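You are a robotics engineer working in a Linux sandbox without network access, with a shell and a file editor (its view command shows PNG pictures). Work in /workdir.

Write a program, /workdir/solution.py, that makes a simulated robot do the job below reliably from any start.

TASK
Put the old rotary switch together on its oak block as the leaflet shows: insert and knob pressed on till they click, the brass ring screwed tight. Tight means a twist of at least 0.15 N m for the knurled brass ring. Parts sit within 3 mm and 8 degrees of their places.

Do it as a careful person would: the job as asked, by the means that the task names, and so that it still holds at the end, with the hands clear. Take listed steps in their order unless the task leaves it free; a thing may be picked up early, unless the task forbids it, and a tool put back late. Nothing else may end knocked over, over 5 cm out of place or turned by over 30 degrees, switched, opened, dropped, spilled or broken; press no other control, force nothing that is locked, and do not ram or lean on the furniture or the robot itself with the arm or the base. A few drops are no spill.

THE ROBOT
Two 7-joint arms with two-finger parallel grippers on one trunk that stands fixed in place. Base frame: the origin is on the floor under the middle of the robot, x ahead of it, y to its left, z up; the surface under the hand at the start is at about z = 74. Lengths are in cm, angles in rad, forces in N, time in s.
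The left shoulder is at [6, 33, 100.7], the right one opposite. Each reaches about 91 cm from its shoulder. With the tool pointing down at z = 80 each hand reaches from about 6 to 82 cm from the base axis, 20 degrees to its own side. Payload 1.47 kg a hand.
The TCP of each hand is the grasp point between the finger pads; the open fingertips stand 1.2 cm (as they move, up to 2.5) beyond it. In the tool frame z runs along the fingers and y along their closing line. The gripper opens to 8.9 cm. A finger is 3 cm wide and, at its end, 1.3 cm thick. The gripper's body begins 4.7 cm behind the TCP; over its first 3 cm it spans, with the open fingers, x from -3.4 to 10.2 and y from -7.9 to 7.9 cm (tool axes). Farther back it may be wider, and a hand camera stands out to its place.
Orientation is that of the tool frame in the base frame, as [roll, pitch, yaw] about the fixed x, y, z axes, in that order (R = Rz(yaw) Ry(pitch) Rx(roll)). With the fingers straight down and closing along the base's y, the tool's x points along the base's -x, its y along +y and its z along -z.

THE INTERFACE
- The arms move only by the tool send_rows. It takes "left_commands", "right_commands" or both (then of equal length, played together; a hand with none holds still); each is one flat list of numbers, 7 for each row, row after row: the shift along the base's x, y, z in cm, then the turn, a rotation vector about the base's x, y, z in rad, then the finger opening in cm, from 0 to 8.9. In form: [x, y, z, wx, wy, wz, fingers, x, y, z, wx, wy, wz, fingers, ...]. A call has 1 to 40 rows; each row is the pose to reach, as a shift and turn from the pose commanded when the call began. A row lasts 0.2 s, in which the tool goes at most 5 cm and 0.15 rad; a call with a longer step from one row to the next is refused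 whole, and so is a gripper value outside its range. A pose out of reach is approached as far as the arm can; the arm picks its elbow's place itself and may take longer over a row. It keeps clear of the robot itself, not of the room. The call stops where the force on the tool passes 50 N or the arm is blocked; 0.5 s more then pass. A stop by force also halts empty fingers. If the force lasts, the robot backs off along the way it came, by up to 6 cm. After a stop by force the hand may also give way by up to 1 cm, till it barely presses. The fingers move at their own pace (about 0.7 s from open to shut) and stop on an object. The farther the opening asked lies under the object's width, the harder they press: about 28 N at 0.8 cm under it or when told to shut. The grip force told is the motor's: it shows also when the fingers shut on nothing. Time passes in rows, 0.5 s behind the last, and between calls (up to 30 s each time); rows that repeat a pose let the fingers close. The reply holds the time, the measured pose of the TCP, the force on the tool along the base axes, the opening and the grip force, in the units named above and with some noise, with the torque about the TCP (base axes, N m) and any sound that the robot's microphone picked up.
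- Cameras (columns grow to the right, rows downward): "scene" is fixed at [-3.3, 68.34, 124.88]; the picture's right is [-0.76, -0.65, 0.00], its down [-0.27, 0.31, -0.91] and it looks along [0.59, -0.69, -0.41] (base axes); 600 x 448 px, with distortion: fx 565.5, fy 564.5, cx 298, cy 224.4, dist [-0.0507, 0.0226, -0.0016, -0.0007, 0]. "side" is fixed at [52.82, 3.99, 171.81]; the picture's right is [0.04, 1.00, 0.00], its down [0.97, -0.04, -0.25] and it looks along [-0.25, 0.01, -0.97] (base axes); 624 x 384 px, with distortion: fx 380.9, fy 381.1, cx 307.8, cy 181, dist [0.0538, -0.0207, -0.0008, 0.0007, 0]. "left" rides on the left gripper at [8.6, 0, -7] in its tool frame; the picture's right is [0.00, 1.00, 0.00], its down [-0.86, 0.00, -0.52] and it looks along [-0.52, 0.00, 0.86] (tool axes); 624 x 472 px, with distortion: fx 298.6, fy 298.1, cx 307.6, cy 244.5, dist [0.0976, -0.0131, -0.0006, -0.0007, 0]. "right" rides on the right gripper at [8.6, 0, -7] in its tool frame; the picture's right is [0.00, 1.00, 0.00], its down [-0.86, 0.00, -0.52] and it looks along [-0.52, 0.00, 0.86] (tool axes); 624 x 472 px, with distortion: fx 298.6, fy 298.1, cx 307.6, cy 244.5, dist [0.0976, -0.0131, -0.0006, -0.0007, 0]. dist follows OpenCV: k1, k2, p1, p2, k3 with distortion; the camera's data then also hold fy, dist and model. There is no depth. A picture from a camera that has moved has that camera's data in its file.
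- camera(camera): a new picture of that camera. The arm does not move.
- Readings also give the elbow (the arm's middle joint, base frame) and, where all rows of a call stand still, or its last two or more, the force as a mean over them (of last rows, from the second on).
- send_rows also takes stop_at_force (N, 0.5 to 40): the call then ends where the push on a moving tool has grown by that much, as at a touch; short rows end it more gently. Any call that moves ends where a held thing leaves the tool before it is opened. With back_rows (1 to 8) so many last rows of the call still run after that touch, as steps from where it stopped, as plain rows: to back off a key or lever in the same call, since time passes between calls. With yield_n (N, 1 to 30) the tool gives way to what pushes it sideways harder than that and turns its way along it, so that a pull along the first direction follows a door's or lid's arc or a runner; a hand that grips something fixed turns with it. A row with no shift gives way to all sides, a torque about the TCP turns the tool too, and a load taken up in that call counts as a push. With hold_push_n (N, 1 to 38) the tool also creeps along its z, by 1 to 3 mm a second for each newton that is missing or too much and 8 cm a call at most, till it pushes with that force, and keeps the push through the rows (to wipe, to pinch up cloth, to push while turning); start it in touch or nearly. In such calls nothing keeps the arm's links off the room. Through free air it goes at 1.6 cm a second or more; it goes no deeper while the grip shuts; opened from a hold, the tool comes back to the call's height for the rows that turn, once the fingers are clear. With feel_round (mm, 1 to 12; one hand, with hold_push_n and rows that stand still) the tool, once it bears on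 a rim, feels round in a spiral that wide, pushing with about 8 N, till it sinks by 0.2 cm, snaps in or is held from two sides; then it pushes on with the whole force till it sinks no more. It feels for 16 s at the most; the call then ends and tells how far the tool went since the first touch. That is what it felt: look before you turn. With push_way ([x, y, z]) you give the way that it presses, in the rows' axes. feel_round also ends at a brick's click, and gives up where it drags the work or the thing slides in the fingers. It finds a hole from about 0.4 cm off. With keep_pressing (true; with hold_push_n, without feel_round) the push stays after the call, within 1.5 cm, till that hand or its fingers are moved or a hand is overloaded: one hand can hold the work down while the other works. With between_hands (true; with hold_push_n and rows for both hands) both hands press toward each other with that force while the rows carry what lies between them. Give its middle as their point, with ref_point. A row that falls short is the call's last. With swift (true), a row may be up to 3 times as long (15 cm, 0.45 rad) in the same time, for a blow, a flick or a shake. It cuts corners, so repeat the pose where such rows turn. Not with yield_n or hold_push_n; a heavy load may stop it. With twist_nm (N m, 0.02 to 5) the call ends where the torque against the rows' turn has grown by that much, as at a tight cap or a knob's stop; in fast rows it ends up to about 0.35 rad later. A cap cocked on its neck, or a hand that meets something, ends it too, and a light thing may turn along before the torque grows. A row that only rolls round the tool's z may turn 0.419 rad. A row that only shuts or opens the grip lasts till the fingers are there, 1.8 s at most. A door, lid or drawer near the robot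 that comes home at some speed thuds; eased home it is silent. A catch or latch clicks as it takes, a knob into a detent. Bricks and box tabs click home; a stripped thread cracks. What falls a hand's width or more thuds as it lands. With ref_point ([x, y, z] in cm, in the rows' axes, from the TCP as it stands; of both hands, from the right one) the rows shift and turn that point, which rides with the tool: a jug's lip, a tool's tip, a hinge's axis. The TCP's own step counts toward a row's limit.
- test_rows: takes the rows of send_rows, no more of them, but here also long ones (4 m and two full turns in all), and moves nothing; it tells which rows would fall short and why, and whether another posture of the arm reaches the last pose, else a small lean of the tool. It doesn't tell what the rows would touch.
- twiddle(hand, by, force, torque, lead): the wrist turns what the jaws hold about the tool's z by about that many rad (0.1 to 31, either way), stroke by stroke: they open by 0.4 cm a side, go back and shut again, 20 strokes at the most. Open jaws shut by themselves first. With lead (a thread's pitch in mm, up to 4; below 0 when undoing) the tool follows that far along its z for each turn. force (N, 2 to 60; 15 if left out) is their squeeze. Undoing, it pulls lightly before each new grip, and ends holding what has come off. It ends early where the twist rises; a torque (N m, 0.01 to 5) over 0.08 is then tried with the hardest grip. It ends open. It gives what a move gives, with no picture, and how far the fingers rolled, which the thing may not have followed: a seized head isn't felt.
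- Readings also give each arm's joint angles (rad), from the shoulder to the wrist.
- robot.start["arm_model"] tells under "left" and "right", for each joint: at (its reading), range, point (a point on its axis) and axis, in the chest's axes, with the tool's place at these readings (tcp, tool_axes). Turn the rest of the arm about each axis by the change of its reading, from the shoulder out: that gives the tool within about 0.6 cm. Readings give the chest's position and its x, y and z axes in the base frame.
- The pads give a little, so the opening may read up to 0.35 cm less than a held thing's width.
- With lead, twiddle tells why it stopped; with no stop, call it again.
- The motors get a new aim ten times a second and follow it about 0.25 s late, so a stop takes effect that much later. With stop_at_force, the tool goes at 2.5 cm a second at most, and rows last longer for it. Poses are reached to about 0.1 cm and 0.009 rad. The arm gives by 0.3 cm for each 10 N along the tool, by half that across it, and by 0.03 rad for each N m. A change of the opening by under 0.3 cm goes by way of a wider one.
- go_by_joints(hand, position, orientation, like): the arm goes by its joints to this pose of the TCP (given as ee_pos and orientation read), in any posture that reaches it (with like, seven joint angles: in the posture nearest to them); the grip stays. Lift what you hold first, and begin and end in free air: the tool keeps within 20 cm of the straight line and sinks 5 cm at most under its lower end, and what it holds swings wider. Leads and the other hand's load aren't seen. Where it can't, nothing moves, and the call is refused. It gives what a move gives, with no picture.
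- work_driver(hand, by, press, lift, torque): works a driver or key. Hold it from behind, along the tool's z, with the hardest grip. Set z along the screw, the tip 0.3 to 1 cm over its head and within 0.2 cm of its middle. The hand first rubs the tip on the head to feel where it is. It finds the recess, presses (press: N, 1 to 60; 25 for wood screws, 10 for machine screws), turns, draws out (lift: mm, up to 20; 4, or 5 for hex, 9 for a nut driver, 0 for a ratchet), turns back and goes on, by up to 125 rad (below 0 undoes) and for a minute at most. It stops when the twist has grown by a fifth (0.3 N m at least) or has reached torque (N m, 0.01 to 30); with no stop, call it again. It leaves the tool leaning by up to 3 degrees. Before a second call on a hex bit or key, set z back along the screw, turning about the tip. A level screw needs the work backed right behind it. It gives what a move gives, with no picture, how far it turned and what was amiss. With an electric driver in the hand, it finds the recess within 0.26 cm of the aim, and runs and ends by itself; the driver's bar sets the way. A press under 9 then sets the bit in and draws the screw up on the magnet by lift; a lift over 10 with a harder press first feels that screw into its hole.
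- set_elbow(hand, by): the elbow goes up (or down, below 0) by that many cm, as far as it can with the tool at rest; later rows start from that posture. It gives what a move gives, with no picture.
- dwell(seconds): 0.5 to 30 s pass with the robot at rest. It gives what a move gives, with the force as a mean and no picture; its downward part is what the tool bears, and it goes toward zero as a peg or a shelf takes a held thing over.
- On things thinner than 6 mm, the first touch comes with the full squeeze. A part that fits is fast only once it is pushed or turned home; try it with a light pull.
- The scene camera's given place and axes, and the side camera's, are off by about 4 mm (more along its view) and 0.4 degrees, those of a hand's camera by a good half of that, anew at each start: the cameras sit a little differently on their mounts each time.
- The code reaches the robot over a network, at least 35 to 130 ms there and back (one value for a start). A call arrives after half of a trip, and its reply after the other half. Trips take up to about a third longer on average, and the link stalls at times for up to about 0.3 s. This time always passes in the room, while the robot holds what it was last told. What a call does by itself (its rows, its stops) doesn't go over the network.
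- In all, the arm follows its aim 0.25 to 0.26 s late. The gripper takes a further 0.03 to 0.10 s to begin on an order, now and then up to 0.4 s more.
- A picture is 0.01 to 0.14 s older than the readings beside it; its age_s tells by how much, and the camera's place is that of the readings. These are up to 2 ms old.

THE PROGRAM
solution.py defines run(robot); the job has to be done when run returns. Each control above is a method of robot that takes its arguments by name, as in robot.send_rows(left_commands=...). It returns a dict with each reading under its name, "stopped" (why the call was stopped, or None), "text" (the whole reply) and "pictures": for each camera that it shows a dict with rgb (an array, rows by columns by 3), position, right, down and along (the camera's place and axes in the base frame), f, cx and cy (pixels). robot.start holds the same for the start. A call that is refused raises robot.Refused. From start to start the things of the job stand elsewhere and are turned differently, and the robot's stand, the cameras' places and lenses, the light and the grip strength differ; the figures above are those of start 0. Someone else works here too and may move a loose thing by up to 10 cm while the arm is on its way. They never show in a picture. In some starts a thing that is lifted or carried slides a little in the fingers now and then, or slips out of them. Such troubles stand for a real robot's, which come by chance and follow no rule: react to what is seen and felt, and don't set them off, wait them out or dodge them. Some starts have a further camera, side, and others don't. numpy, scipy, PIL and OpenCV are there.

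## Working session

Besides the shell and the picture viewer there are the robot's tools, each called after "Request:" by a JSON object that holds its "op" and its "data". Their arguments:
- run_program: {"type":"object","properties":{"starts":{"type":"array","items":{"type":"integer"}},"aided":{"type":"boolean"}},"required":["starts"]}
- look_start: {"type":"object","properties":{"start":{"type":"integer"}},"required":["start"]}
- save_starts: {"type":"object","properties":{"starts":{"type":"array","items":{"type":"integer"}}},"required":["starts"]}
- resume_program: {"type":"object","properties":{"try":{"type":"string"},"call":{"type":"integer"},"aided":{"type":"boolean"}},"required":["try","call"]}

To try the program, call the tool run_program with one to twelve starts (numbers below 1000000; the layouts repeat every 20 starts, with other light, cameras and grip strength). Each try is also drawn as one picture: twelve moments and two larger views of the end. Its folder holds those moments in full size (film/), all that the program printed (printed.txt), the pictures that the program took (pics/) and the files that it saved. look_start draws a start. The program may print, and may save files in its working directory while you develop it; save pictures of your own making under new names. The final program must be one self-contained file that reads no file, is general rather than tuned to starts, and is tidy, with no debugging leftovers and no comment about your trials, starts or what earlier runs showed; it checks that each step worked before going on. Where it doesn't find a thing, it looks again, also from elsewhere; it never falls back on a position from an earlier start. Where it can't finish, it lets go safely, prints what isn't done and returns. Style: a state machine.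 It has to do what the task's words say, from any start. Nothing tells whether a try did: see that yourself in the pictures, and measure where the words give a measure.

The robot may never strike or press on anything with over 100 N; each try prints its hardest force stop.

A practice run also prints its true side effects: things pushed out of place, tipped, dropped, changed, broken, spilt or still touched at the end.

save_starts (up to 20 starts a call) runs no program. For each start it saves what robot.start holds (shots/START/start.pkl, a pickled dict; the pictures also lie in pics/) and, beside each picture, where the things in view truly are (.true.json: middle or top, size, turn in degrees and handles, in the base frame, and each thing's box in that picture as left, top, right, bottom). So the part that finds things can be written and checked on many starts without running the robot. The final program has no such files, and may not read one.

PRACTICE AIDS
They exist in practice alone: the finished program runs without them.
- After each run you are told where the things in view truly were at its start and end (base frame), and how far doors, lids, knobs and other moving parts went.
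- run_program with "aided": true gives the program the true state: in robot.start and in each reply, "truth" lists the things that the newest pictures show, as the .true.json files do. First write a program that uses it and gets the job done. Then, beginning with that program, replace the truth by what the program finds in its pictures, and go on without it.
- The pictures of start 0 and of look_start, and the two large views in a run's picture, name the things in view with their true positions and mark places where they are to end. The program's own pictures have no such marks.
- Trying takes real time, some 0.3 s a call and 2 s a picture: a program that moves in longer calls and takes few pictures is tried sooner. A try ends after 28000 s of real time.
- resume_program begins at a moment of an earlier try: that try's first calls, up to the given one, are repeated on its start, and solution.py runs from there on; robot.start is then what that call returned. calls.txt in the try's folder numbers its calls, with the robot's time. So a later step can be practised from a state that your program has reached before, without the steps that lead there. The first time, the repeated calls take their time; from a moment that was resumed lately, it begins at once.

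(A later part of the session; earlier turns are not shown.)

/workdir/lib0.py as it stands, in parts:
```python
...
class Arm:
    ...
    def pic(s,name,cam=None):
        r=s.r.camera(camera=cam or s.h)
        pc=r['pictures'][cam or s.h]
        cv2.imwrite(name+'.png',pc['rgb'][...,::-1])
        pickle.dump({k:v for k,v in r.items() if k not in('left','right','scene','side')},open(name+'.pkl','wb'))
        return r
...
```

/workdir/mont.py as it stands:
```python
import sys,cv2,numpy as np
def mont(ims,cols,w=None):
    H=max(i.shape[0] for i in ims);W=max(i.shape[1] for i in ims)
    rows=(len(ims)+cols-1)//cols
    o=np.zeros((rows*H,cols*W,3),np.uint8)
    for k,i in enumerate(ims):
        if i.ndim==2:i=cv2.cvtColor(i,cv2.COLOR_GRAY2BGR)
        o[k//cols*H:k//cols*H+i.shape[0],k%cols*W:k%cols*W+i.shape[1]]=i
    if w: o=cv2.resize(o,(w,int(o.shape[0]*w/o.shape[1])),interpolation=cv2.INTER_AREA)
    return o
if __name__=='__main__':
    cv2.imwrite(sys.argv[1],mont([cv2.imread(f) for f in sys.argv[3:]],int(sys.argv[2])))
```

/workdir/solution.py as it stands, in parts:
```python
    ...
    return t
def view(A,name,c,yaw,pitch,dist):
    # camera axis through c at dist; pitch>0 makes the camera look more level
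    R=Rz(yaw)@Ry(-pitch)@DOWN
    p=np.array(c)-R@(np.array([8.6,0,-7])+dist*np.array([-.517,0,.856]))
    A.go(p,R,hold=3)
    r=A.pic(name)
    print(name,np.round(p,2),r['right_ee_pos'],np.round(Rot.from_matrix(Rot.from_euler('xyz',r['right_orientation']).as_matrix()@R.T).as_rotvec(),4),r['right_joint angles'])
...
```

```bash
cd /workdir; python3 -c "
import pickle
d=pickle.load(open('runs/003_start0/block_0.pkl','rb'))
for k,v in d.items():
    if k=='pictures': print({a:b for a,b in v['right'].items() if a!='rgb'})
    elif k!='truth': print(k,v)
"
python3 - <<'E'
s=open('/workdir/lib0.py').read()
s=s.replace("""        pc=r['pictures'][cam or s.h]
""","""        pc=r['pictures'][cam or s.h]
        r={**s.last,**r}
""")
open('/workdir/lib0.py','w').write(s)
t=open('/workdir/solution.py').read()
t=s+t[t.index('def view('):]
open('/workdir/solution.py','w').write(t)
E
```

```text
stopped None
text taken
taken 
{'position': array([35.33, 17.27, 90.47]), 'right': array([1.    , 0.0046, 0.0031]), 'down': array([ 0.0023, -0.8552,  0.5183]), 'along': array([ 0.005 , -0.5183, -0.8552]), 'f': 298.6, 'cx': 307.6, 'cy': 244.5, 'fy': 298.1, 'dist': array([ 0.0976, -0.0131, -0.0006, -0.0007,  0.    ]), 'model': 'radial', 'age_s': 0.108}
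```

Request:
{"op": "run_program", "data": {"starts": [0], "aided": true}}

```text
start 0: the program ran to its end; ended at 134 s after 98 calls; force stops 0; side effects: none; picture: runs/004_start0/film.png
truly, at the start (base frame, cm): oak switch block middle [35.3, 6.5, 75.5], turned -89.0 degrees; round switch cover middle [47.0, -7.0, 75.3], turned -103.0 degrees; porcelain switch insert middle [27.0, 9.2, 76.4], turned 18.0 degrees; knurled brass ring middle [42.3, 6.8, 74.4], turned -22.0 degrees; cream wing knob middle [46.7, -18.6, 75.2], turned 126.0 degrees; switch leaflet middle [70.2, 11.7, 87.3], turned -81.0 degrees
truly, at the end (base frame, cm): oak switch block middle [35.3, 6.5, 75.5], turned -89.0 degrees; round switch cover middle [47.0, -7.0, 75.3], turned -103.0 degrees; porcelain switch insert middle [27.0, 9.2, 76.4], turned 18.0 degrees; knurled brass ring middle [42.3, 6.8, 74.4], turned -22.0 degrees; cream wing knob middle [46.7, -18.6, 75.2], turned 126.0 degrees; switch leaflet middle [70.2, 11.7, 87.3], turned -81.0 degrees; two-hole fuse cover middle [35.0, 56.0, 75.8], turned -8.0 degrees; porcelain fuse cap middle [49.0, 59.0, 75.6], turned 90.0 degrees
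8 -0.0538 -0.7571] [-0.714, 1.496, 1.646, 2.077, -1.398, 1.435, -0.209]
cover_2 [47.33 -7.   82.2 ] [47.35, -7.06, 82.24] [ 0.0016  0.004  -0.0016] [-0.66, 1.47, 1.676, 2.037, -1.429, 1.616, -1.756]
stopped stopped in row 4 (right hand): the arm was blocked (upper arm on something outside); the commanded pose is now the measured one
cover_3 [42.71 -7.   82.76] [44.02, -6.94, 82.71] [0.0053 0.155  0.0014] [-0.763, 1.408, 1.684, 2.354, -1.67, 1.541, -1.536]
cover_4 [47.23 -6.76 82.2 ] [47.23, -6.76, 82.09] [ 0.0011  0.004  -0.0064] [-0.651, 1.471, 1.674, 2.035, -1.433, 1.618, -2.545]
cover_5 [47.   -4.09 81.54] [47.06, -4.71, 81.73] [ 0.0948 -0.0376 -0.1911] [-0.325, 1.518, 1.702, 1.772, -1.496, 1.991, -3.061]
cover_6 [ 47.   -11.29  82.76] [47.08, -5.53, 81.71] [-0.6971  0.0565 -0.2016] [-0.389, 1.576, 1.744, 1.829, -1.527, 1.988, -3.06]
stopped stopped in row 8 (right hand): the arm was blocked (upper arm on something outside); the commanded pose is now the measured one
knob_0 [ 46.7  -18.93  81.7 ] [46.79, -7.07, 83.61] [0.5957 0.3723 0.7511] [-0.696, 1.728, 1.724, 1.738, -1.014, 1.663, -1.239]
stopped stopped in row 2 (right hand): the arm was blocked (upper arm on something outside); the commanded pose is now the measured one
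knob_1 [ 48.73 -20.69  81.04] [46.88, -6.91, 83.26] [0.11   0.2487 0.0317] [-0.698, 1.716, 1.714, 1.752, -1.03, 1.646, -1.237]
stopped stopped in row 3 (right hand): the arm was blocked (upper arm on something outside); the commanded pose is now the measured one
knob_2 [ 47.03 -18.6   81.7 ] [46.74, -9.11, 83.02] [ 0.1261  0.5315 -0.6039] [-0.726, 1.667, 1.716, 1.81, -1.089, 1.688, -1.375]
stopped stopped in row 2 (right hand): the arm was blocked (upper arm on something outside); the commanded pose is now the measured one
knob_3 [ 42.41 -18.6   82.26] [46.14, -7.8, 82.73] [ 0.2491  0.9419 -0.5519] [-0.698, 1.653, 1.705, 1.824, -1.105, 1.67, -1.372]
stopped stopped in row 6 (right hand): the arm was blocked (upper arm on something outside); the commanded pose is now the measured one
knob_4 [ 46.93 -18.36  81.7 ] [45.82, -9.97, 81.88] [-0.0585  0.3389 -0.8054] [-0.696, 1.607, 1.712, 1.897, -1.223, 1.752, -1.874]
knob_5 [ 46.7  -15.69  81.04] [46.6, -14.78, 81.11] [ 0.0191 -0.0011 -0.269 ] [-0.562, 1.628, 1.761, 1.937, -1.524, 2.149, -3.06]
knob_6 [ 46.7  -22.89  82.26] [46.6, -14.89, 81.13] [-0.8127  0.112  -0.2532] [-0.571, 1.656, 1.778, 1.948, -1.543, 2.162, -3.061]
8.9 8.86
7 7.0
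5.4 5.39
4.6 4.6
3.5 3.49
2.6 2.6
1.0 1.01
0 0.01
```

```bash
cd /workdir; cat runs/004_start0/printed.txt | cut -c1-220 | head -32; python3 -c "
import pickle
for n in ['block_0','block_3','insert_0','ring_0','cover_0','cover_3','knob_0','knob_1']:
    d=pickle.load(open(f'runs/004_start0/{n}.pkl','rb'));print(n,d['right_elbow'])
"
```

```text
[29.95, 44.9, 109.72] [3.142, 0.0, 3.142] [-0.2, 0.0, -0.6] [0.02, -0.01, -0.02]
[29.95, 44.9, 109.72] [3.142, 0.0, 3.142] [0.1, 0.5, -0.2] [0.03, 0.03, 0.03]
[29.95, 44.9, 109.72] [3.142, 0.0, 3.142] [0.0, 0.3, -0.7] [0.01, -0.02, -0.03]
[29.95, 44.9, 109.72] [3.142, 0.0, 3.142] [0.4, 0.2, -0.4] [0.03, -0.02, -0.01]
block_0 [35.3   8.69 83.55] [35.32, 8.69, 83.45] [ 0.     -0.0056  0.0024] [1.11, 0.307, -0.157, 2.061, 0.061, 0.777, -0.658]
block_1 [37.23  6.52 83.03] [37.2, 6.52, 83.06] [ 0.0043 -0.003   0.0002] [0.703, 0.312, 0.065, 2.089, 0.538, 0.813, -1.965]
block_2 [35.11  8.5  83.55] [35.27, 8.58, 83.63] [0.0006 0.002  0.0016] [0.92, 0.3, 0.038, 2.061, -0.014, 0.784, -2.176]
block_3 [30.17  8.5  83.81] [30.29, 8.34, 83.71] [ 0.0014 -0.     -0.0029] [1.218, 0.159, -0.063, 2.32, -0.75, 0.607, -1.368]
block_4 [35.17  8.36 83.55] [35.05, 8.44, 83.61] [0.0025 0.0054 0.0006] [0.822, 0.297, 0.141, 2.07, -0.049, 0.782, -2.95]
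block_5 [35.3  11.27 83.03] [35.32, 11.34, 83.04] [-0.001   0.0015 -0.001 ] [0.264, 1.211, 1.388, 1.442, -1.155, 1.847, -3.06]
block_6 [35.3   3.37 83.81] [35.27, 3.29, 83.99] [-0.001  -0.0014  0.0039] [-0.747, 1.473, 1.609, 2.396, -1.515, 1.079, -3.056]
insert_0 [27.    9.39 83.55] [26.96, 9.39, 83.55] [ 0.     -0.0036  0.0024] [-0.15, 0.838, 1.421, 2.133, -0.97, 1.105, 0.202]
insert_1 [28.93  7.22 83.03] [28.9, 7.12, 82.91] [ 0.0057 -0.0016  0.0002] [-0.492, 1.213, 1.51, 2.251, -1.049, 0.986, -0.745]
insert_2 [26.81  9.2  83.55] [26.85, 9.28, 83.51] [-0.0006 -0.002   0.0016] [-0.178, 1.077, 1.538, 2.117, -1.157, 1.297, -1.269]
insert_3 [21.87  9.2  83.81] [21.97, 9.22, 83.84] [ 0.005  -0.      0.0018] [0.019, 0.819, 1.527, 2.288, -1.367, 1.346, -0.867]
insert_4 [26.87  9.06 83.55] [26.88, 9.05, 83.53] [ 0.0003 -0.0025  0.0006] [-0.185, 1.122, 1.562, 2.121, -1.189, 1.337, -2.054]
insert_5 [27.   11.97 83.03] [27.0, 11.91, 82.99] [0.002  0.0004 0.0024] [0.286, 1.192, 1.424, 1.604, -1.089, 1.806, -2.878]
insert_6 [27.    4.07 83.81] [27.03, 4.06, 83.89] [-0.001   0.0014  0.0013] [-0.719, 1.44, 1.625, 2.566, -1.587, 1.058, -2.829]
ring_0 [42.3   7.51 82.91] [42.26, 7.38, 82.83] [-0.002  -0.0004  0.0024] [-0.188, 0.969, 1.306, 1.843, -1.023, 1.203, -0.106]
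ring_1 [44.13  4.92 82.52] [44.07, 4.85, 82.47] [-0.0003  0.0017  0.003 ] [-0.454, 1.302, 1.464, 1.848, -0.979, 1.192, -1.084]
ring_2 [41.59  6.8  82.91] [41.67, 6.85, 82.88] [-0.0036 -0.002   0.0036] [-0.248, 1.152, 1.461, 1.861, -1.194, 1.36, -1.599]
ring_3 [36.33  6.8  82.86] [36.22, 6.83, 82.94] [ 0.0005 -0.001   0.0039] [-0.229, 0.935, 1.47, 2.215, -1.534, 1.293, -1.141]
ring_4 [41.81  6.29 82.91] [41.8, 6.2, 82.9] [-0.0003  0.0025 -0.0014] [-0.274, 1.176, 1.482, 1.874, -1.211, 1.377, -2.395]
ring_5 [42.3   9.42 82.52] [42.24, 8.89, 82.63] [ 0.0483 -0.0151 -0.0954] [0.159, 1.545, 1.747, 1.388, -1.562, 2.1, -3.061]
ring_6 [42.3   0.83 82.86] [42.03, 2.1, 82.99] [-0.1387  0.0413 -0.1154] [-0.616, 1.784, 1.758, 2.175, -1.635, 1.532, -3.06]
cover_0 [47.   -7.33 82.2 ] [46.69, -5.9, 82.12] [ 0.1368  0.007  -0.1253] [-0.74, 1.477, 1.651, 2.112, -1.422, 1.456, -0.072]
stopped stopped in row 3 (right hand): the arm was blocked (upper arm on something outside); the commanded pose is now the measured one
cover_1 [49.03 -9.09 81.54] [46.71, -4.53, 82.06] [-0.2258 -0.0538 -0.7571] [-0.714, 1.496, 1.646, 2.077, -1.398, 1.435, -0.209]
cover_2 [47.33 -7.   82.2 ] [47.35, -7.06, 82.24] [ 0.0016  0.004  -0.0016] [-0.66, 1.47, 1.676, 2.037, -1.429, 1.616, -1.756]
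stopped stopped in row 4 (right hand): the arm was blocked (upper arm on something outside); the commanded pose is now the measured one
cover_3 [42.71 -7.   82.76] [44.02, -6.94, 82.71] [0.0053 0.155  0.0014] [-0.763, 1.408, 1.684, 2.354, -1.67, 1.541, -1.536]
cover_4 [47.23 -6.76 82.2 ] [47.23, -6.76, 82.09] [ 0.0011  0.004  -0.0064] [-0.651, 1.471, 1.674, 2.035, -1.433, 1.618, -2.545]
block_0 [12.86, -20.81, 127.0]
block_3 [9.77, -23.82, 128.95]
insert_0 [28.72, -31.22, 119.78]
ring_0 [31.34, -32.64, 116.1]
cover_0 [30.98, -48.89, 104.01]
cover_3 [30.36, -49.05, 105.96]
knob_0 [31.47, -47.61, 97.02]
knob_1 [31.35, -47.56, 97.12]
```

View /workdir/runs/004_start0/film.png

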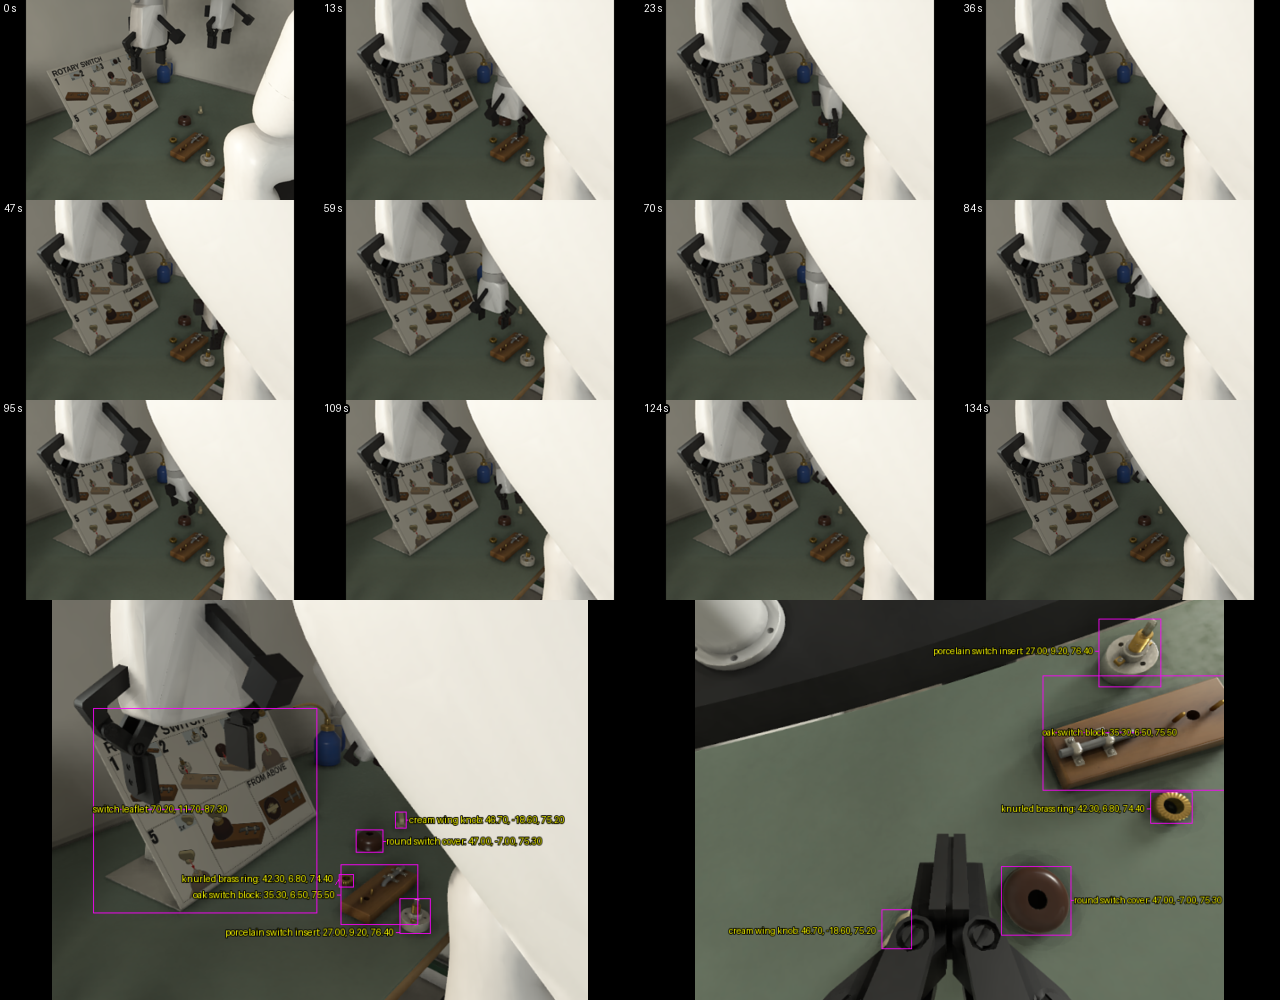

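```bash
cd /workdir; cat > g0.py <<'E'
import numpy as np, cv2, pickle
from scipy.spatial.transform import Rotation as Rot
from mont import mont
def load(f,h='right'):
    d=pickle.load(open(f,'rb'));c=d['pictures'][h];c['tcp']=np.array(d[h+'_ee_pos']);c['R']=Rot.from_euler('xyz',d[h+'_orientation']).as_matrix();return c
def proj(c,X):
    X=np.atleast_2d(X)-c['position'];z=X@c['along'];x=X@c['right']/z;y=X@c['down']/z
    k1,k2,p1,p2,k3=c['dist'];r2=x*x+y*y;s=1+r2*(k1+r2*(k2+r2*k3))
    return np.c_[c['f']*(x*s+2*p1*x*y+p2*(r2+2*x*x))+c['cx'],c['fy']*(y*s+p1*(r2+2*y*y)+2*p2*x*y)+c['cy']]
def crop(c,P,half=3.2,n=600):
    # virtual pinhole looking at P with z up
    v=np.array(P)-c['position'];d=np.linalg.norm(v);v/=d
    r=np.cross(v,[0,0,1]);r/=np.linalg.norm(r);dn=np.cross(v,r)
    g=(np.arange(n)-(n-1)/2)/n*2*half
    X=np.array(P)+g[None,:,None]*r+g[:,None,None]*dn
    uv=proj(c,X.reshape(-1,3)).reshape(n,n,2).astype(np.float32)
    return cv2.remap(c['rgb'][...,::-1],uv[...,0],uv[...,1],cv2.INTER_CUBIC)
E
python3 -c "
from g0 import *
d='runs/004_start0/'
ims=[crop(load(d+f'insert_{i}.pkl'),[27,9.2,76.4]) for i in (3,6,5)]+[crop(load(d+f'block_{i}.pkl'),[35.3,11,76.4],4) for i in (3,6,5)]
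ims+=[crop(load(d+f'ring_3.pkl'),[42.3,6.8,74.4],2),crop(load(d+f'cover_3.pkl'),[47,-7,75.3]),crop(load(d+f'knob_3.pkl'),[46.7,-18.6,75.2])]
cv2.imwrite('tmp/a.png',mont(ims,3))
for n in ['block_%d'%i for i in range(7)]+['fing_0']:
    c=load(d+n+'.pkl');print(np.round(c['R'].T@(c['position']-c['tcp']),3),np.round(c['R'].T@c['along'],4),np.round(c['R'].T@c['right'],4))
for s in range(8):
    D=pickle.load(open(f'shots/{s}/start.pkl','rb'))
    for h in ('left','right'):
        c=D['pictures'][h];R=Rot.from_euler('xyz',D[h+'_orientation']).as_matrix()
        print(s,h,np.round(R.T@(c['position']-D[h+'_ee_pos']),3),np.round(R.T@c['along'],4),np.round(R.T@c['right'],4),c['f'],c['cx'],c['cy'],c['dist'],c['rgb'].shape,D[h+'_joint angles'])
"
```

```text
[ 8.61   0.027 -6.99 ] [-5.186e-01  6.000e-04  8.550e-01] [1.6e-03 1.0e+00 3.0e-04]
[ 8.55   0.061 -6.976] [-0.5181 -0.0012  0.8553] [-0.      1.0001  0.0014]
[ 8.534  0.038 -6.963] [-0.5167 -0.0011  0.8562] [0.0011 1.     0.002 ]
[ 8.584  0.042 -6.967] [-0.5177  0.0009  0.8555] [ 0.0015  1.     -0.    ]
[ 8.487e+00 -2.000e-03 -6.983e+00] [-5.158e-01 -5.000e-04  8.567e-01] [9.0e-04 1.0e+00 1.1e-03]
[ 8.483 -0.055 -6.994] [-5.155e-01 -6.000e-04  8.569e-01] [2.e-04 1.e+00 8.e-04]
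[ 8.555 -0.02  -6.941] [-5.151e-01  2.000e-04  8.571e-01] [5.e-04 1.e+00 1.e-04]
[ 8.521  0.023 -7.025] [-0.5173 -0.0023  0.8558] [-1.0e-04  1.0e+00  2.6e-03]
0 left [ 8.59   0.071 -6.84 ] [-5.172e-01  1.000e-04  8.559e-01] [1.1e-03 1.0e+00 5.0e-04] 298.6 307.6 244.5 [ 0.0976 -0.0131 -0.0006 -0.0007  0.    ] (472, 624, 3) [0.674, -0.326, -0.262, 2.107, -0.086, 1.351, -2.697]
0 right [ 8.52   0.061 -7.   ] [-5.171e-01  2.000e-04  8.559e-01] [0.0022 1.     0.0011] 298.6 307.6 244.5 [ 0.0976 -0.0131 -0.0006 -0.0007  0.    ] (472, 624, 3) [0.831, -0.339, -0.192, 2.079, -0.065, 1.396, -2.48]
1 left [ 8.6    0.099 -6.87 ] [-5.166e-01  2.000e-04  8.562e-01] [-4.e-04  1.e+00 -5.e-04] 298.6 307.6 244.5 [ 0.0976 -0.0131 -0.0006 -0.0007  0.    ] (472, 624, 3) [0.482, -0.082, 0.049, 1.95, 0.003, 1.272, -2.613]
1 right [ 8.54   0.019 -6.96 ] [-5.168e-01  8.000e-04  8.561e-01] [ 1.e-03  1.e+00 -3.e-04] 298.6 307.6 244.5 [ 0.0976 -0.0131 -0.0006 -0.0007  0.    ] (472, 624, 3) [0.691, -0.574, -0.367, 2.243, -0.197, 1.443, -2.738]
2 left [ 8.53   0.062 -6.9  ] [-5.174e-01 -7.000e-04  8.557e-01] [0.0012 1.     0.0016] 298.6 307.6 244.5 [ 0.0976 -0.0131 -0.0006 -0.0007  0.    ] (472, 624, 3) [1.025, -0.522, -0.38, 2.129, -0.187, 1.504, -2.438]
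2 right [ 8.51   0.031 -6.98 ] [-5.173e-01 -7.000e-04  8.558e-01] [7.0e-04 1.0e+00 1.1e-03] 298.6 307.6 244.5 [ 0.0976 -0.0131 -0.0006 -0.0007  0.    ] (472, 624, 3) [1.595, -0.572, -1.093, 2.176, -0.524, 1.293, -2.409]
3 left [ 8.636 -0.012 -6.887] [-5.152e-01 -2.000e-04  8.570e-01] [0.0029 1.     0.002 ] 298.6 307.6 244.5 [ 0.0976 -0.0131 -0.0006 -0.0007  0.    ] (472, 624, 3) [1.906, -0.852, -1.44, 1.766, -0.843, 1.538, -2.571]
3 right [ 8.6    0.041 -7.   ] [-5.162e-01  8.000e-04  8.565e-01] [2.6e-03 1.0e+00 6.0e-04] 298.6 307.6 244.5 [ 0.0976 -0.0131 -0.0006 -0.0007  0.    ] (472, 624, 3) [1.031, -0.433, -0.368, 2.075, -0.152, 1.475, -2.433]
4 left [ 8.62   0.068 -6.9  ] [-5.163e-01 -6.000e-04  8.564e-01] [-2.e-04  1.e+00  5.e-04] 298.6 307.6 244.5 [ 0.0976 -0.0131 -0.0006 -0.0007  0.    ] (472, 624, 3) [0.284, 0.215, 0.391, 1.463, -0.082, 1.48, -2.468]
4 right [ 8.55   0.012 -7.03 ] [-5.162e-01  7.000e-04  8.565e-01] [ 1.e-04  1.e+00 -9.e-04] 298.6 307.6 244.5 [ 0.0976 -0.0131 -0.0006 -0.0007  0.    ] (472, 624, 3) [1.602, -1.108, -0.836, 2.026, -0.785, 1.92, -2.327]
5 left [ 8.64   0.058 -6.88 ] [-0.5175 -0.001   0.8557] [0.0017 1.     0.0023] 298.6 307.6 244.5 [ 0.0976 -0.0131 -0.0006 -0.0007  0.    ] (472, 624, 3) [0.686, -0.126, 0.038, 1.82, 0.005, 1.445, -2.419]
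5 right [ 8.58   0.059 -6.97 ] [-0.5177 -0.0018  0.8555] [4.0e-04 1.0e+00 2.4e-03] 298.6 307.6 244.5 [ 0.0976 -0.0131 -0.0006 -0.0007  0.    ] (472, 624, 3) [1.134, -0.571, -0.84, 2.183, -0.422, 1.382, -2.677]
6 left [ 8.516 -0.106 -6.867] [-5.157e-01 -5.000e-04  8.567e-01] [0.0013 1.     0.0015] 298.6 307.6 244.5 [ 0.0976 -0.0131 -0.0006 -0.0007  0.    ] (472, 624, 3) [0.656, -0.202, 0.021, 1.909, 0.005, 1.433, -2.466]
6 right [ 8.59 -0.04 -6.98] [-5.171e-01 -3.000e-04  8.559e-01] [0.e+00 1.e+00 4.e-04] 298.6 307.6 244.5 [ 0.0976 -0.0131 -0.0006 -0.0007  0.    ] (472, 624, 3) [1.29, -0.775, -0.702, 2.14, -0.469, 1.635, -2.429]
7 left [ 8.63  -0.071 -6.86 ] [-5.17e-01  4.00e-04  8.56e-01] [ 2.e-04  1.e+00 -4.e-04] 298.6 307.6 244.5 [ 0.0976 -0.0131 -0.0006 -0.0007  0.    ] (472, 624, 3) [0.471, -0.065, 0.063, 2.018, 0.003, 1.189, -2.609]
7 right [ 8.63   0.016 -6.99 ] [-5.169e-01  8.000e-04  8.560e-01] [ 6.e-04  1.e+00 -7.e-04] 298.6 307.6 244.5 [ 0.0976 -0.0131 -0.0006 -0.0007  0.    ] (472, 624, 3) [1.253, -0.501, -1.073, 2.089, -0.449, 1.332, -2.793]
```

View /workdir/tmp/a.png

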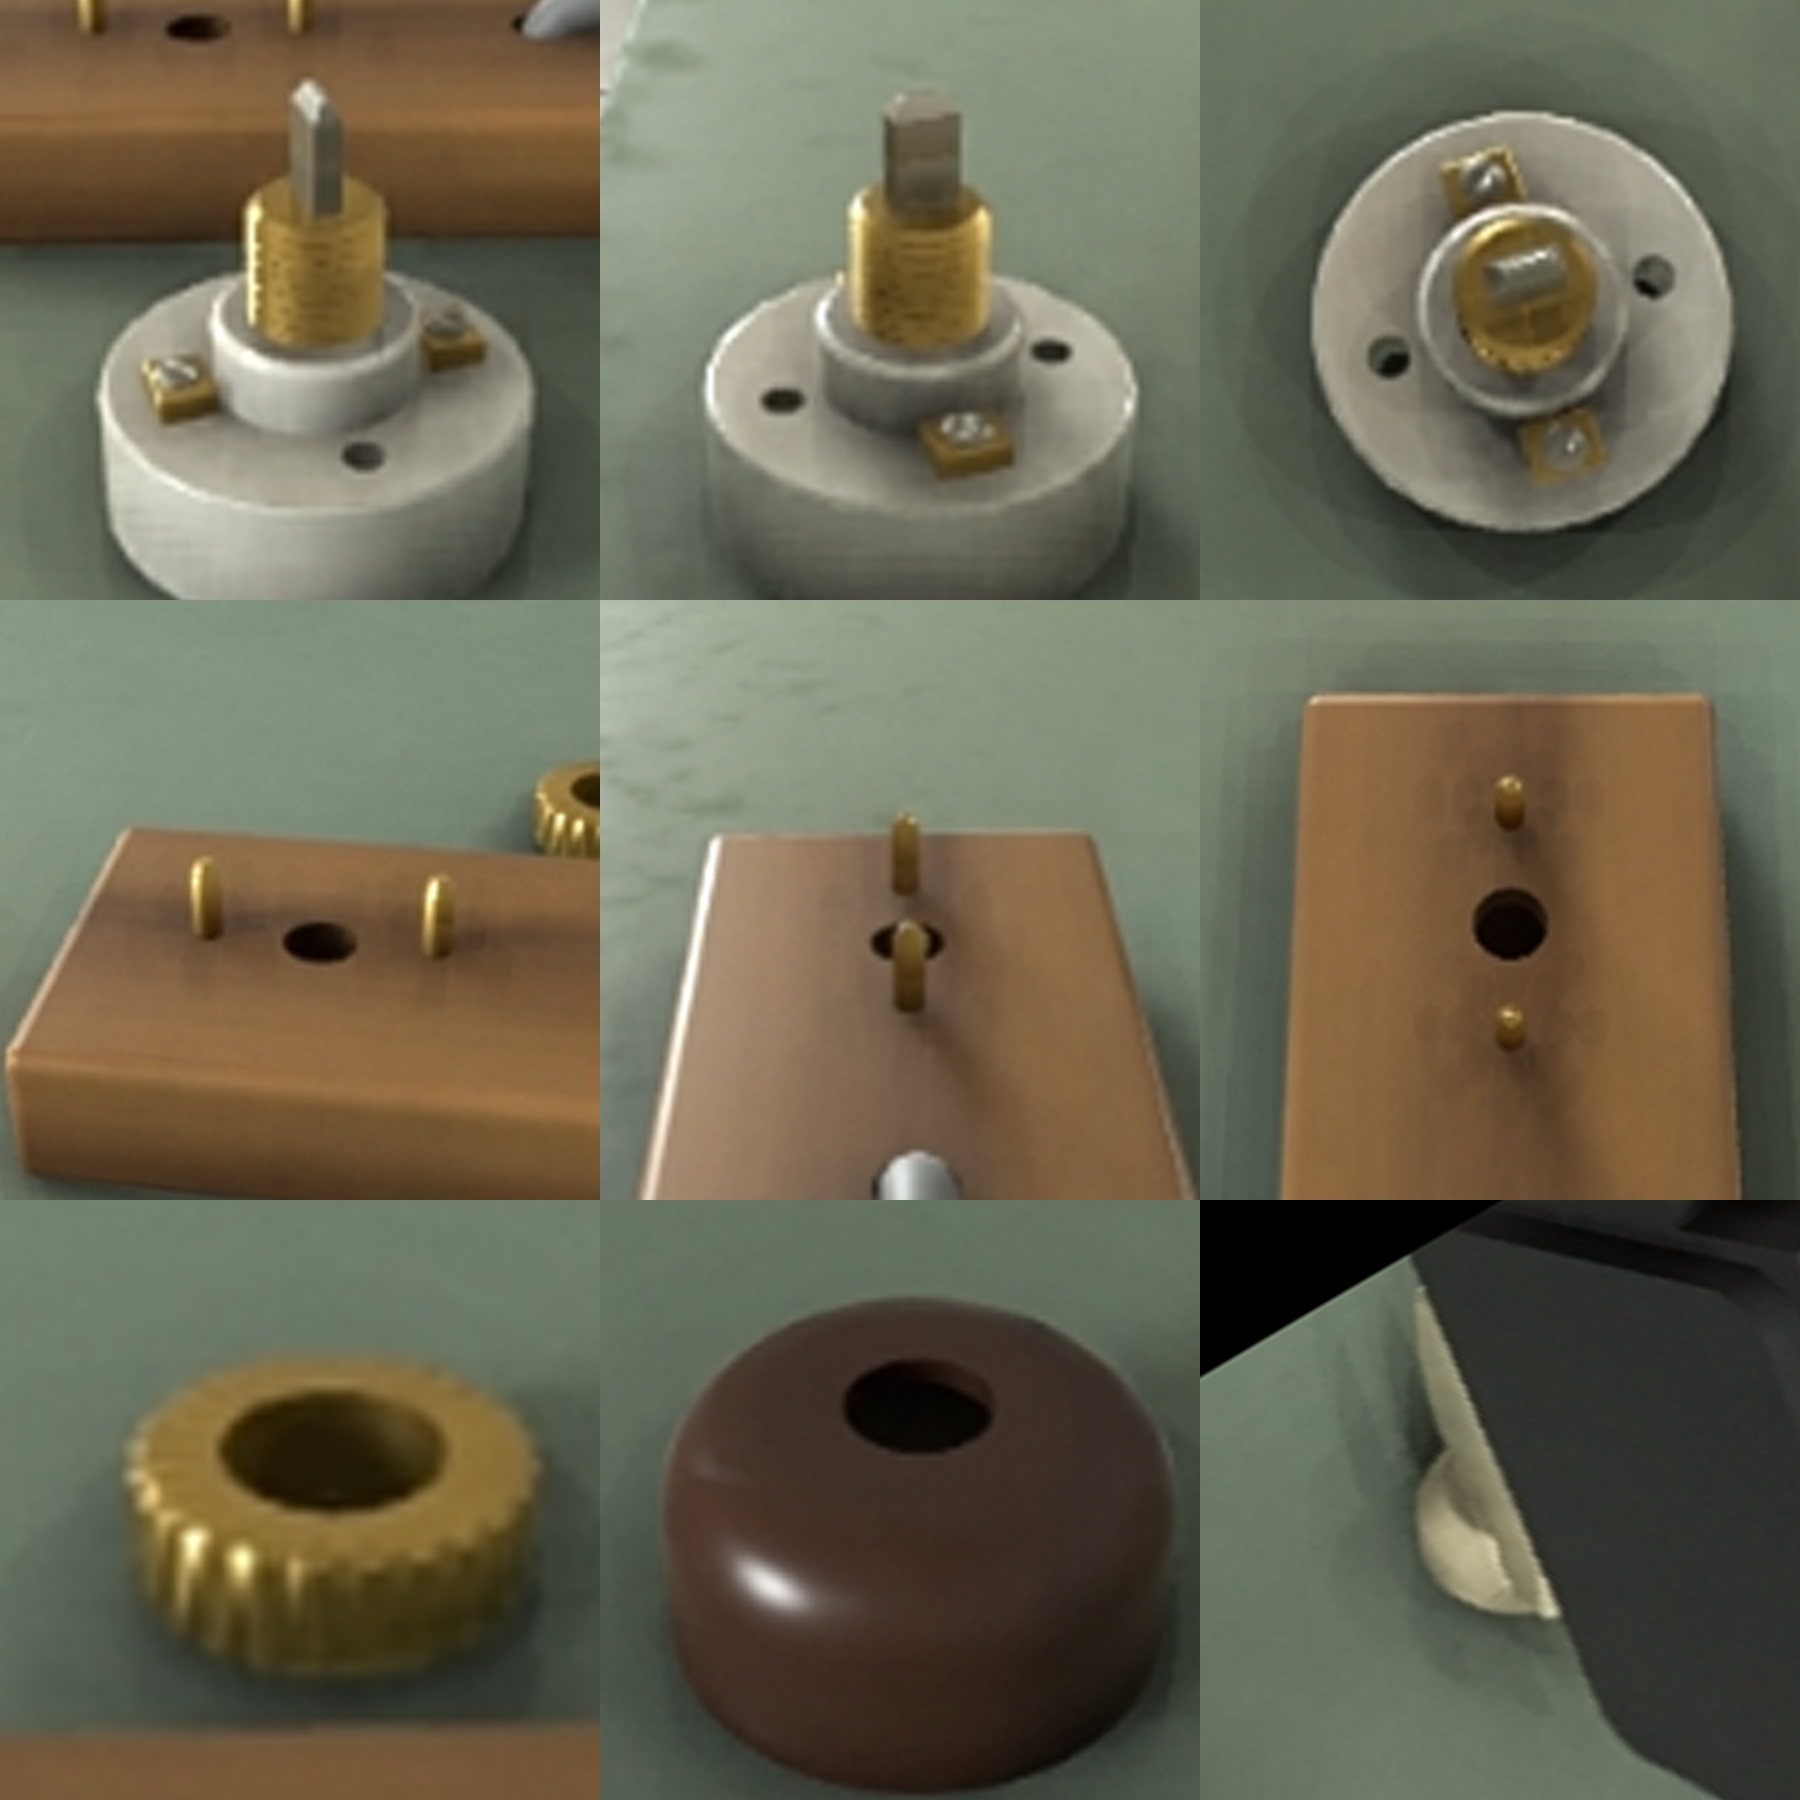

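```bash
cd /workdir; cat > fit0.py <<'E'
import numpy as np, cv2, pickle
from scipy.spatial import ConvexHull
from scipy.optimize import least_squares
from scipy.spatial.transform import Rotation as Rot
from scipy.ndimage import map_coordinates, gaussian_filter1d
from g0 import load, mont
def Rz(a): return Rot.from_euler('z',a).as_matrix()
def rv(w): return Rot.from_rotvec(w).as_matrix()
def lathe(prof,at=(0,0),n=64):
    a=np.arange(n)*2*np.pi/n
    return np.vstack([np.c_[at[0]+r*np.cos(a),at[1]+r*np.sin(a),np.full(n,z)] for r,z in prof])
def box(x0,x1,y0,y1,z0,z1): return np.array([[x,y,z] for x in (x0,x1) for y in (y0,y1) for z in (z0,z1)],float)
def rbox(x0,x1,y,z0,z1,e):
    return np.vstack([box(x0,x1,-y+e,y-e,z0+e,z1-e),box(x0+e,x1-e,-y,y,z0+e,z1-e),box(x0+e,x1-e,-y+e,y-e,z0,z1)])
# each shape: list of (vertices, kind) kind: 'e' solid with usable outline, 'o' occluder only, 'h' flat hole
def block(s):
    return [(rbox(s['x0'],s['x1'],s['w'],0,s['h'],s['e']),'e'),(lathe([(s['rh'],s['h'])],n=32),'h')]+[(lathe([(s['rp'],s['h']),(s['rp'],s['hp']-.3),(s['rp']*.8,s['hp']-.12),(s['rp']*.35,s['hp'])],(k*s['dp'],0),16),'e') for k in(-1,1)]+[(box(3.9,12.7,-.5,.5,s['h'],s['h']+1),'o')]
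def insert(s):
    return [(lathe([(s['r']-.05,0),(s['r'],.05),(s['r'],s['h']-s['e']),(s['r']-s['e'],s['h'])]),'e'),(lathe([(1.1,s['h']),(1.1,2.3)]),'o'),(lathe([(s['rb'],2.3),(s['rb'],s['hb']-s['eb']),(s['rb']-s['eb'],s['hb'])]),'e'),
      (np.vstack([box(-s['bl'],s['bl'],-s['bw'],s['bw'],s['hb'],s['ht']-.2),box(-s['bl']+.12,s['bl']-.12,-.04,.04,s['hb'],s['ht'])]),'e')]+[(lathe([(s['rh'],s['h'])],(k*s['dp'],0),24),'h') for k in(-1,1)]
def ring(s): return [(lathe([(s['r']-s['e'],0),(s['r'],s['e']),(s['r'],s['h']-s['e']),(s['r']-s['e'],s['h'])]),'e'),(lathe([(s['rh'],s['h'])],n=48),'h')]
def cover(s):
    a=np.linspace(0,np.pi/2,7)
    return [(lathe([(s['r0'],0)]+[(s['r']-s['a']+s['a']*np.cos(t),s['h']-s['b']+s['b']*np.sin(t)) for t in a]),'e'),(lathe([(s['rh'],s['h'])],n=48),'h')]
def knob(s):
    w=s['w'];e=s['e']
    pr=[(s['l0'],s['z0']),(s['l'],s['z1']),(s['l'],s['z2']),(s['l2'],s['h'])]
    V=[[kx*(x-(e if j else 0)),ky*(w-(0 if j else e)),z-(e if j and i==3 else 0)] for i,(x,z) in enumerate(pr) for kx in(-1,1) for ky in(-1,1) for j in (0,1)]
    return [(np.array(V),'e'),(lathe([(s['r'],0),(s['r'],s['hs'])]),'e')]
SH=dict(block=(block,dict(x0=-3.2,x1=11.8,w=2.9,h=1.8,e=.1,rh=.48,rp=.18,hp=3.0,dp=1.5)),
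 insert=(insert,dict(r=2.3,h=1.6,e=.06,rb=.7,hb=3.7,eb=.1,bl=.4,bw=.15,ht=4.9,rh=.22,dp=1.5)),
 ring=(ring,dict(r=1.27,h=.9,e=.06,rh=.72)),
 cover=(cover,dict(r0=2.7,r=2.68,h=2.7,a=1.1,b=1.1,rh=.78)),
 knob=(knob,dict(w=.5,e=.08,l0=1.2,z0=.8,l=2.,z1=1.4,z2=2.1,l2=1.6,h=2.5,r=1.1,hs=.3)))
def campose(c,cal,src='cam'):
    if src=='cam':
        R=np.c_[c['right'],c['down'],c['along']];u,_,v=np.linalg.svd(R);R=u@v;p=c['position']
    else:
        R=c['R']@np.c_[[0,1,0],[-.856,0,-.517],[-.517,0,.856]];u,_,v=np.linalg.svd(R);R=u@v;p=c['tcp']+c['R']@[8.6,0,-7]
    return R@rv(cal[3:6]),p+R@cal[:3]
def pix(c,Xc):
    x=Xc[:,0]/Xc[:,2];y=Xc[:,1]/Xc[:,2]
    k1,k2,p1,p2,k3=c['dist'];r2=x*x+y*y;s=1+r2*(k1+r2*(k2+r2*k3))
    return np.c_[c['f']*(x*s+2*p1*x*y+p2*(r2+2*x*x))+c['cx'],c['fy']*(y*s+p1*(r2+2*y*y)+2*p2*x*y)+c['cy']]
def blocked(eye,P,V):
    E=ConvexHull(V).equations
    a=E[:,:3]@eye+E[:,3]+.012;b=(P-eye)@E[:,:3].T
    with np.errstate(divide='ignore',invalid='ignore'): t=-a/b
    return np.where(b<0,t,0).max(1)<np.minimum(np.where(b>0,t,9).min(1),.995)
def samples(c,shape,Rco,tco,step=2.5):
    eye=-Rco.T@tco;I=[];off=0
    for k,(V,kind) in enumerate(shape):
        if kind!='o':
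            Xc=V@Rco.T+tco;q=(Xc[:,:2]/Xc[:,2:]*c['f']).astype(np.float32)
            h=cv2.convexHull(q,returnPoints=False).ravel();j=np.roll(h,-1)
            L=np.linalg.norm(q[j]-q[h],axis=1);S=np.r_[0,np.cumsum(L)]
            s=np.arange(.5,S[-1],step);e=np.searchsorted(S,s,'right')-1
            I.append(np.c_[h[e]+off,j[e]+off,(s-S[e])/L[e],np.full(len(s),k)])
        off+=len(V)
    I=np.vstack(I);V=np.vstack([v for v,_ in shape]);P=pts(V,I)
    ok=np.ones(len(P),bool)
    for k,(v,kind) in enumerate(shape):
        if kind!='h': ok&=~blocked(eye,P,v)|(I[:,3]==k)
    I=I[ok];P=P[ok]
    T=V[I[:,1].astype(int)]-V[I[:,0].astype(int)];T/=np.linalg.norm(T,axis=1)[:,None]
    u=pix(c,P@Rco.T+tco);t=pix(c,(P+T*.01)@Rco.T+tco)-u;t/=np.linalg.norm(t,axis=1)[:,None]
    return I,u,np.c_[t[:,1],-t[:,0]]
def pts(V,I): return V[I[:,0].astype(int)]*(1-I[:,2:3])+V[I[:,1].astype(int)]*I[:,2:3]
def feat(c):
    if 'F' not in c:
        g=c['rgb'].astype(np.float32)
        s=g.sum(2)/3
        c['F']=np.dstack([s,2*(g[...,0]-g[...,1]),1.0*(g[...,1]-g[...,2])])
    return c['F']
def search(c,u,n,rng):
    F=feat(c);s=np.arange(-rng-2,rng+2.01,.5);t=np.c_[-n[:,1],n[:,0]]
    prof=0
    for k in(-1,0,1):
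        q=(u[:,None]+s[None,:,None]*n[:,None]+k*t[:,None]).astype(np.float32)
        prof=prof+cv2.remap(F,q[...,0],q[...,1],cv2.INTER_CUBIC,borderMode=cv2.BORDER_REPLICATE)/3
    g=np.linalg.norm(gaussian_filter1d(prof,1.2,axis=1,order=1),axis=2)*2
    pk=np.zeros_like(g,bool);pk[:,4:-4]=(g[:,4:-4]>=g[:,3:-5])&(g[:,4:-4]>g[:,5:-3])
    sc=np.where(pk,g*np.exp(-.5*(s/rng)**2),0);i=np.clip(sc.argmax(1),1,len(s)-2);r=np.arange(len(u))
    a,b,d=g[r,i-1],g[r,i],g[r,i+1]
    off=s[i]+.25*(a-d)/np.minimum(a-2*b+d,-1e-6)
    H,W=F.shape[:2]
    ok=(sc.max(1)>3)&(u[:,0]>4)&(u[:,0]<W-5)&(u[:,1]>4)&(u[:,1]<H-5)
    if 'mask' in c: ok&=~c['mask'][np.clip(u[:,1],0,H-1).astype(int),np.clip(u[:,0],0,W-1).astype(int)]
    return off,ok,b
def fingermask(c):
    g=c['rgb'].astype(int);m=((g.max(2)<62)&(g.max(2)-g.min(2)<9)).astype(np.uint8);m[:280]=0
    m=cv2.morphologyEx(m,cv2.MORPH_OPEN,np.ones((5,5)))
    n,l=cv2.connectedComponents(m);keep=np.isin(l,[k for k in np.unique(l[-3]) if k])
    c['mask']=cv2.dilate(keep.astype(np.uint8),np.ones((11,11)))>0
def bundle(obs,poses,cal,free,src='cam',rngs=(8,5,3,2,2),calfree=True,verbose=True):
    # obs: list (name,cam); poses name->[x,y,z,yaw]; free: list (name,key)
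    names=list(poses)
    def unpack(x):
        cal=x[:6];P={n:x[6+4*i:10+4*i] for i,n in enumerate(names)}
        S={n:dict(SH[n][1]) for n in names}
        for (n,k),v in zip(free,x[6+4*len(names):]):S[n][k]=v
        return cal,P,S
    x=np.r_[cal,np.concatenate([poses[n] for n in names]),[SH[n][1][k] for n,k in free]];x0=x.copy()
    sig=np.r_[[.3]*3,[.005]*3,np.tile([1,1,.001 if not calfree else .001,.3],len(names)),[.2]*len(free)]
    if not calfree: sig[:6]=1e-5
    def rel(c,cal,p):
        R,t=campose(c,cal,src);return R.T@Rz(p[3]),R.T@(p[:3]-t)
    for rng in rngs:
        cal,P,S=unpack(x);D=[]
        for n,c in obs:
            I,u,nr=samples(c,SH[n][0](S[n]),*rel(c,cal,P[n]));off,ok,g=search(c,u,nr,rng)
            D.append((I[ok],(u+off[:,None]*nr)[ok],nr[ok]))
        def res(x,parts=False):
            cal,P,S=unpack(x);V={n:np.vstack([v for v,_ in SH[n][0](S[n])]) for n in names};o=[]
            for (n,c),(I,m,nr) in zip(obs,D):
                R,t=rel(c,cal,P[n]);o.append(((pix(c,pts(V[n],I)@R.T+t)-m)*nr).sum(1))
            return o if parts else np.concatenate(o)
        for it in range(4):
            r=res(x);J=np.array([(res(x+1e-5*e)-r)/1e-5 for e in np.eye(len(x))]).T
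            w=1/(1+(r/max(.4,rng/5))**2)
            x=x-np.linalg.solve(J.T@(J*w[:,None])+np.diag(1/sig**2),J.T@(w*r)+(x-x0)/sig**2)
    r=res(x)
    if verbose: print('med res',np.median(abs(r)),'per view',np.round([np.median(abs(a)) for a in res(x,True)],2))
    cal,P,S=unpack(x)
    for n in names: SH[n][1].update(S[n])
    return cal,P,D
def draw(c,name,cal,p,D=None,src='cam',n=600):
    R,t=campose(c,cal,src);I,u,nr=samples(c,SH[name][0](SH[name][1]),R.T@Rz(p[3]),R.T@(p[:3]-t))
    lo=u.min(0);hi=u.max(0);m=(lo+hi)/2;k=n/((hi-lo).max()+16)
    M=np.array([[k,0,n/2-k*m[0]],[0,k,n/2-k*m[1]]])
    im=cv2.warpAffine(np.ascontiguousarray(c['rgb'][...,::-1]),M,(n,n),flags=cv2.INTER_CUBIC)
    for q in u: cv2.circle(im,tuple(np.round((M@[*q,1])*8).astype(int).tolist()),10,(255,0,255),-1,cv2.LINE_AA,3)
    if D is not None:
        for q in D[1]: cv2.circle(im,tuple(np.round((M@[*q,1])*8).astype(int).tolist()),8,(255,255,0),-1,cv2.LINE_AA,3)
    return im
E
cat > t1.py <<'E'
from fit0 import *
import fit0,copy
d='runs/004_start0/'
obs=[(n,load(d+f'{n}_{i}.pkl')) for n in('block','insert','ring','cover') for i in range(7)]
for n,c in obs: fingermask(c)
a=np.radians(-89)
S0=copy.deepcopy({k:v[1] for k,v in SH.items()})
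for src in ('tcp','cam'):
    for k in S0: SH[k][1].update(S0[k])
    poses=dict(block=np.array([35.3-4.5*np.cos(a),6.5-4.5*np.sin(a),74,a]),insert=np.array([27,9.2,74,np.radians(18)]),ring=np.array([42.3,6.8,74,0]),cover=np.array([47,-7,74,0.]))
    free=[(n,k) for n in poses for k in SH[n][1]]
    cal,P,D=bundle(obs,poses,np.zeros(6),free,src)
    print(src,np.round(cal,4));
    for n in P: print(n,np.round(P[n],3),np.degrees(P[n][3]).round(1),{k:round(float(v),3) for k,v in SH[n][1].items()})
cv2.imwrite('tmp/a.png',mont([draw(obs[i][1],obs[i][0],cal,P[obs[i][0]],D[i]) for i in (2,3,6,9,10,13,16,17,24)],3))
E
time python3 t1.py
```

```text
med res 0.2130684472927926 per view [0.18 0.29 0.45 0.25 0.1  0.2  0.29 0.13 0.1  0.17 0.17 0.17 0.09 0.23
 0.19 0.19 0.16 0.12 0.18 0.3  0.12 0.28 0.28 0.46 0.12 0.23 0.52 0.37]
tcp [ 2.271e-01  9.650e-02  4.210e-01 -2.000e-03 -7.000e-04  3.000e-04]
block [35.169 10.813 74.    -1.554] -89.1 {'x0': -3.417, 'x1': 11.295, 'w': 2.905, 'h': 1.994, 'e': 0.15, 'rh': 0.487, 'rp': 0.152, 'hp': 3.104, 'dp': 1.482}
insert [26.994  9.205 74.     0.316] 18.1 {'r': 2.316, 'h': 1.571, 'e': 0.054, 'rb': 0.682, 'hb': 3.623, 'eb': -0.02, 'bl': 0.347, 'bw': 0.137, 'ht': 4.889, 'rh': 0.227, 'dp': 1.519}
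ring [42.333  6.764 74.     0.114] 6.5 {'r': 1.299, 'h': 0.897, 'e': 0.061, 'rh': 0.729}
cover [ 4.6985e+01 -6.9940e+00  7.4000e+01 -4.4000e-02] -2.5 {'r0': 2.699, 'r': 2.631, 'h': 2.712, 'a': 1.145, 'b': 1.243, 'rh': 0.746}
med res 0.21089573837448994 per view [0.2  0.3  0.15 0.24 0.14 0.17 0.49 0.14 0.21 0.2  0.22 0.14 0.11 0.35
 0.14 0.24 0.31 0.2  0.2  0.3  0.25 0.14 0.13 0.16 0.21 0.35 0.61 0.44]
cam [ 0.2658  0.0209  0.4916 -0.0043 -0.0029  0.0028]
block [35.219 10.829 74.    -1.556] -89.2 {'x0': -3.388, 'x1': 11.307, 'w': 2.889, 'h': 1.917, 'e': 0.098, 'rh': 0.485, 'rp': 0.127, 'hp': 3.108, 'dp': 1.526}
insert [27.019  9.235 74.     0.312] 17.9 {'r': 2.297, 'h': 1.553, 'e': 0.032, 'rb': 0.675, 'hb': 3.606, 'eb': -0.02, 'bl': 0.345, 'bw': 0.134, 'ht': 4.845, 'rh': 0.226, 'dp': 1.509}
ring [ 4.237e+01  6.780e+00  7.400e+01 -2.300e-02] -1.3 {'r': 1.296, 'h': 0.849, 'e': 0.044, 'rh': 0.727}
cover [ 4.702e+01 -6.978e+00  7.400e+01  1.500e-02] 0.9 {'r0': 2.708, 'r': 2.631, 'h': 2.64, 'a': 1.072, 'b': 1.366, 'rh': 0.749}
real	0m36.727s
user	0m39.751s
sys	0m0.935s
```

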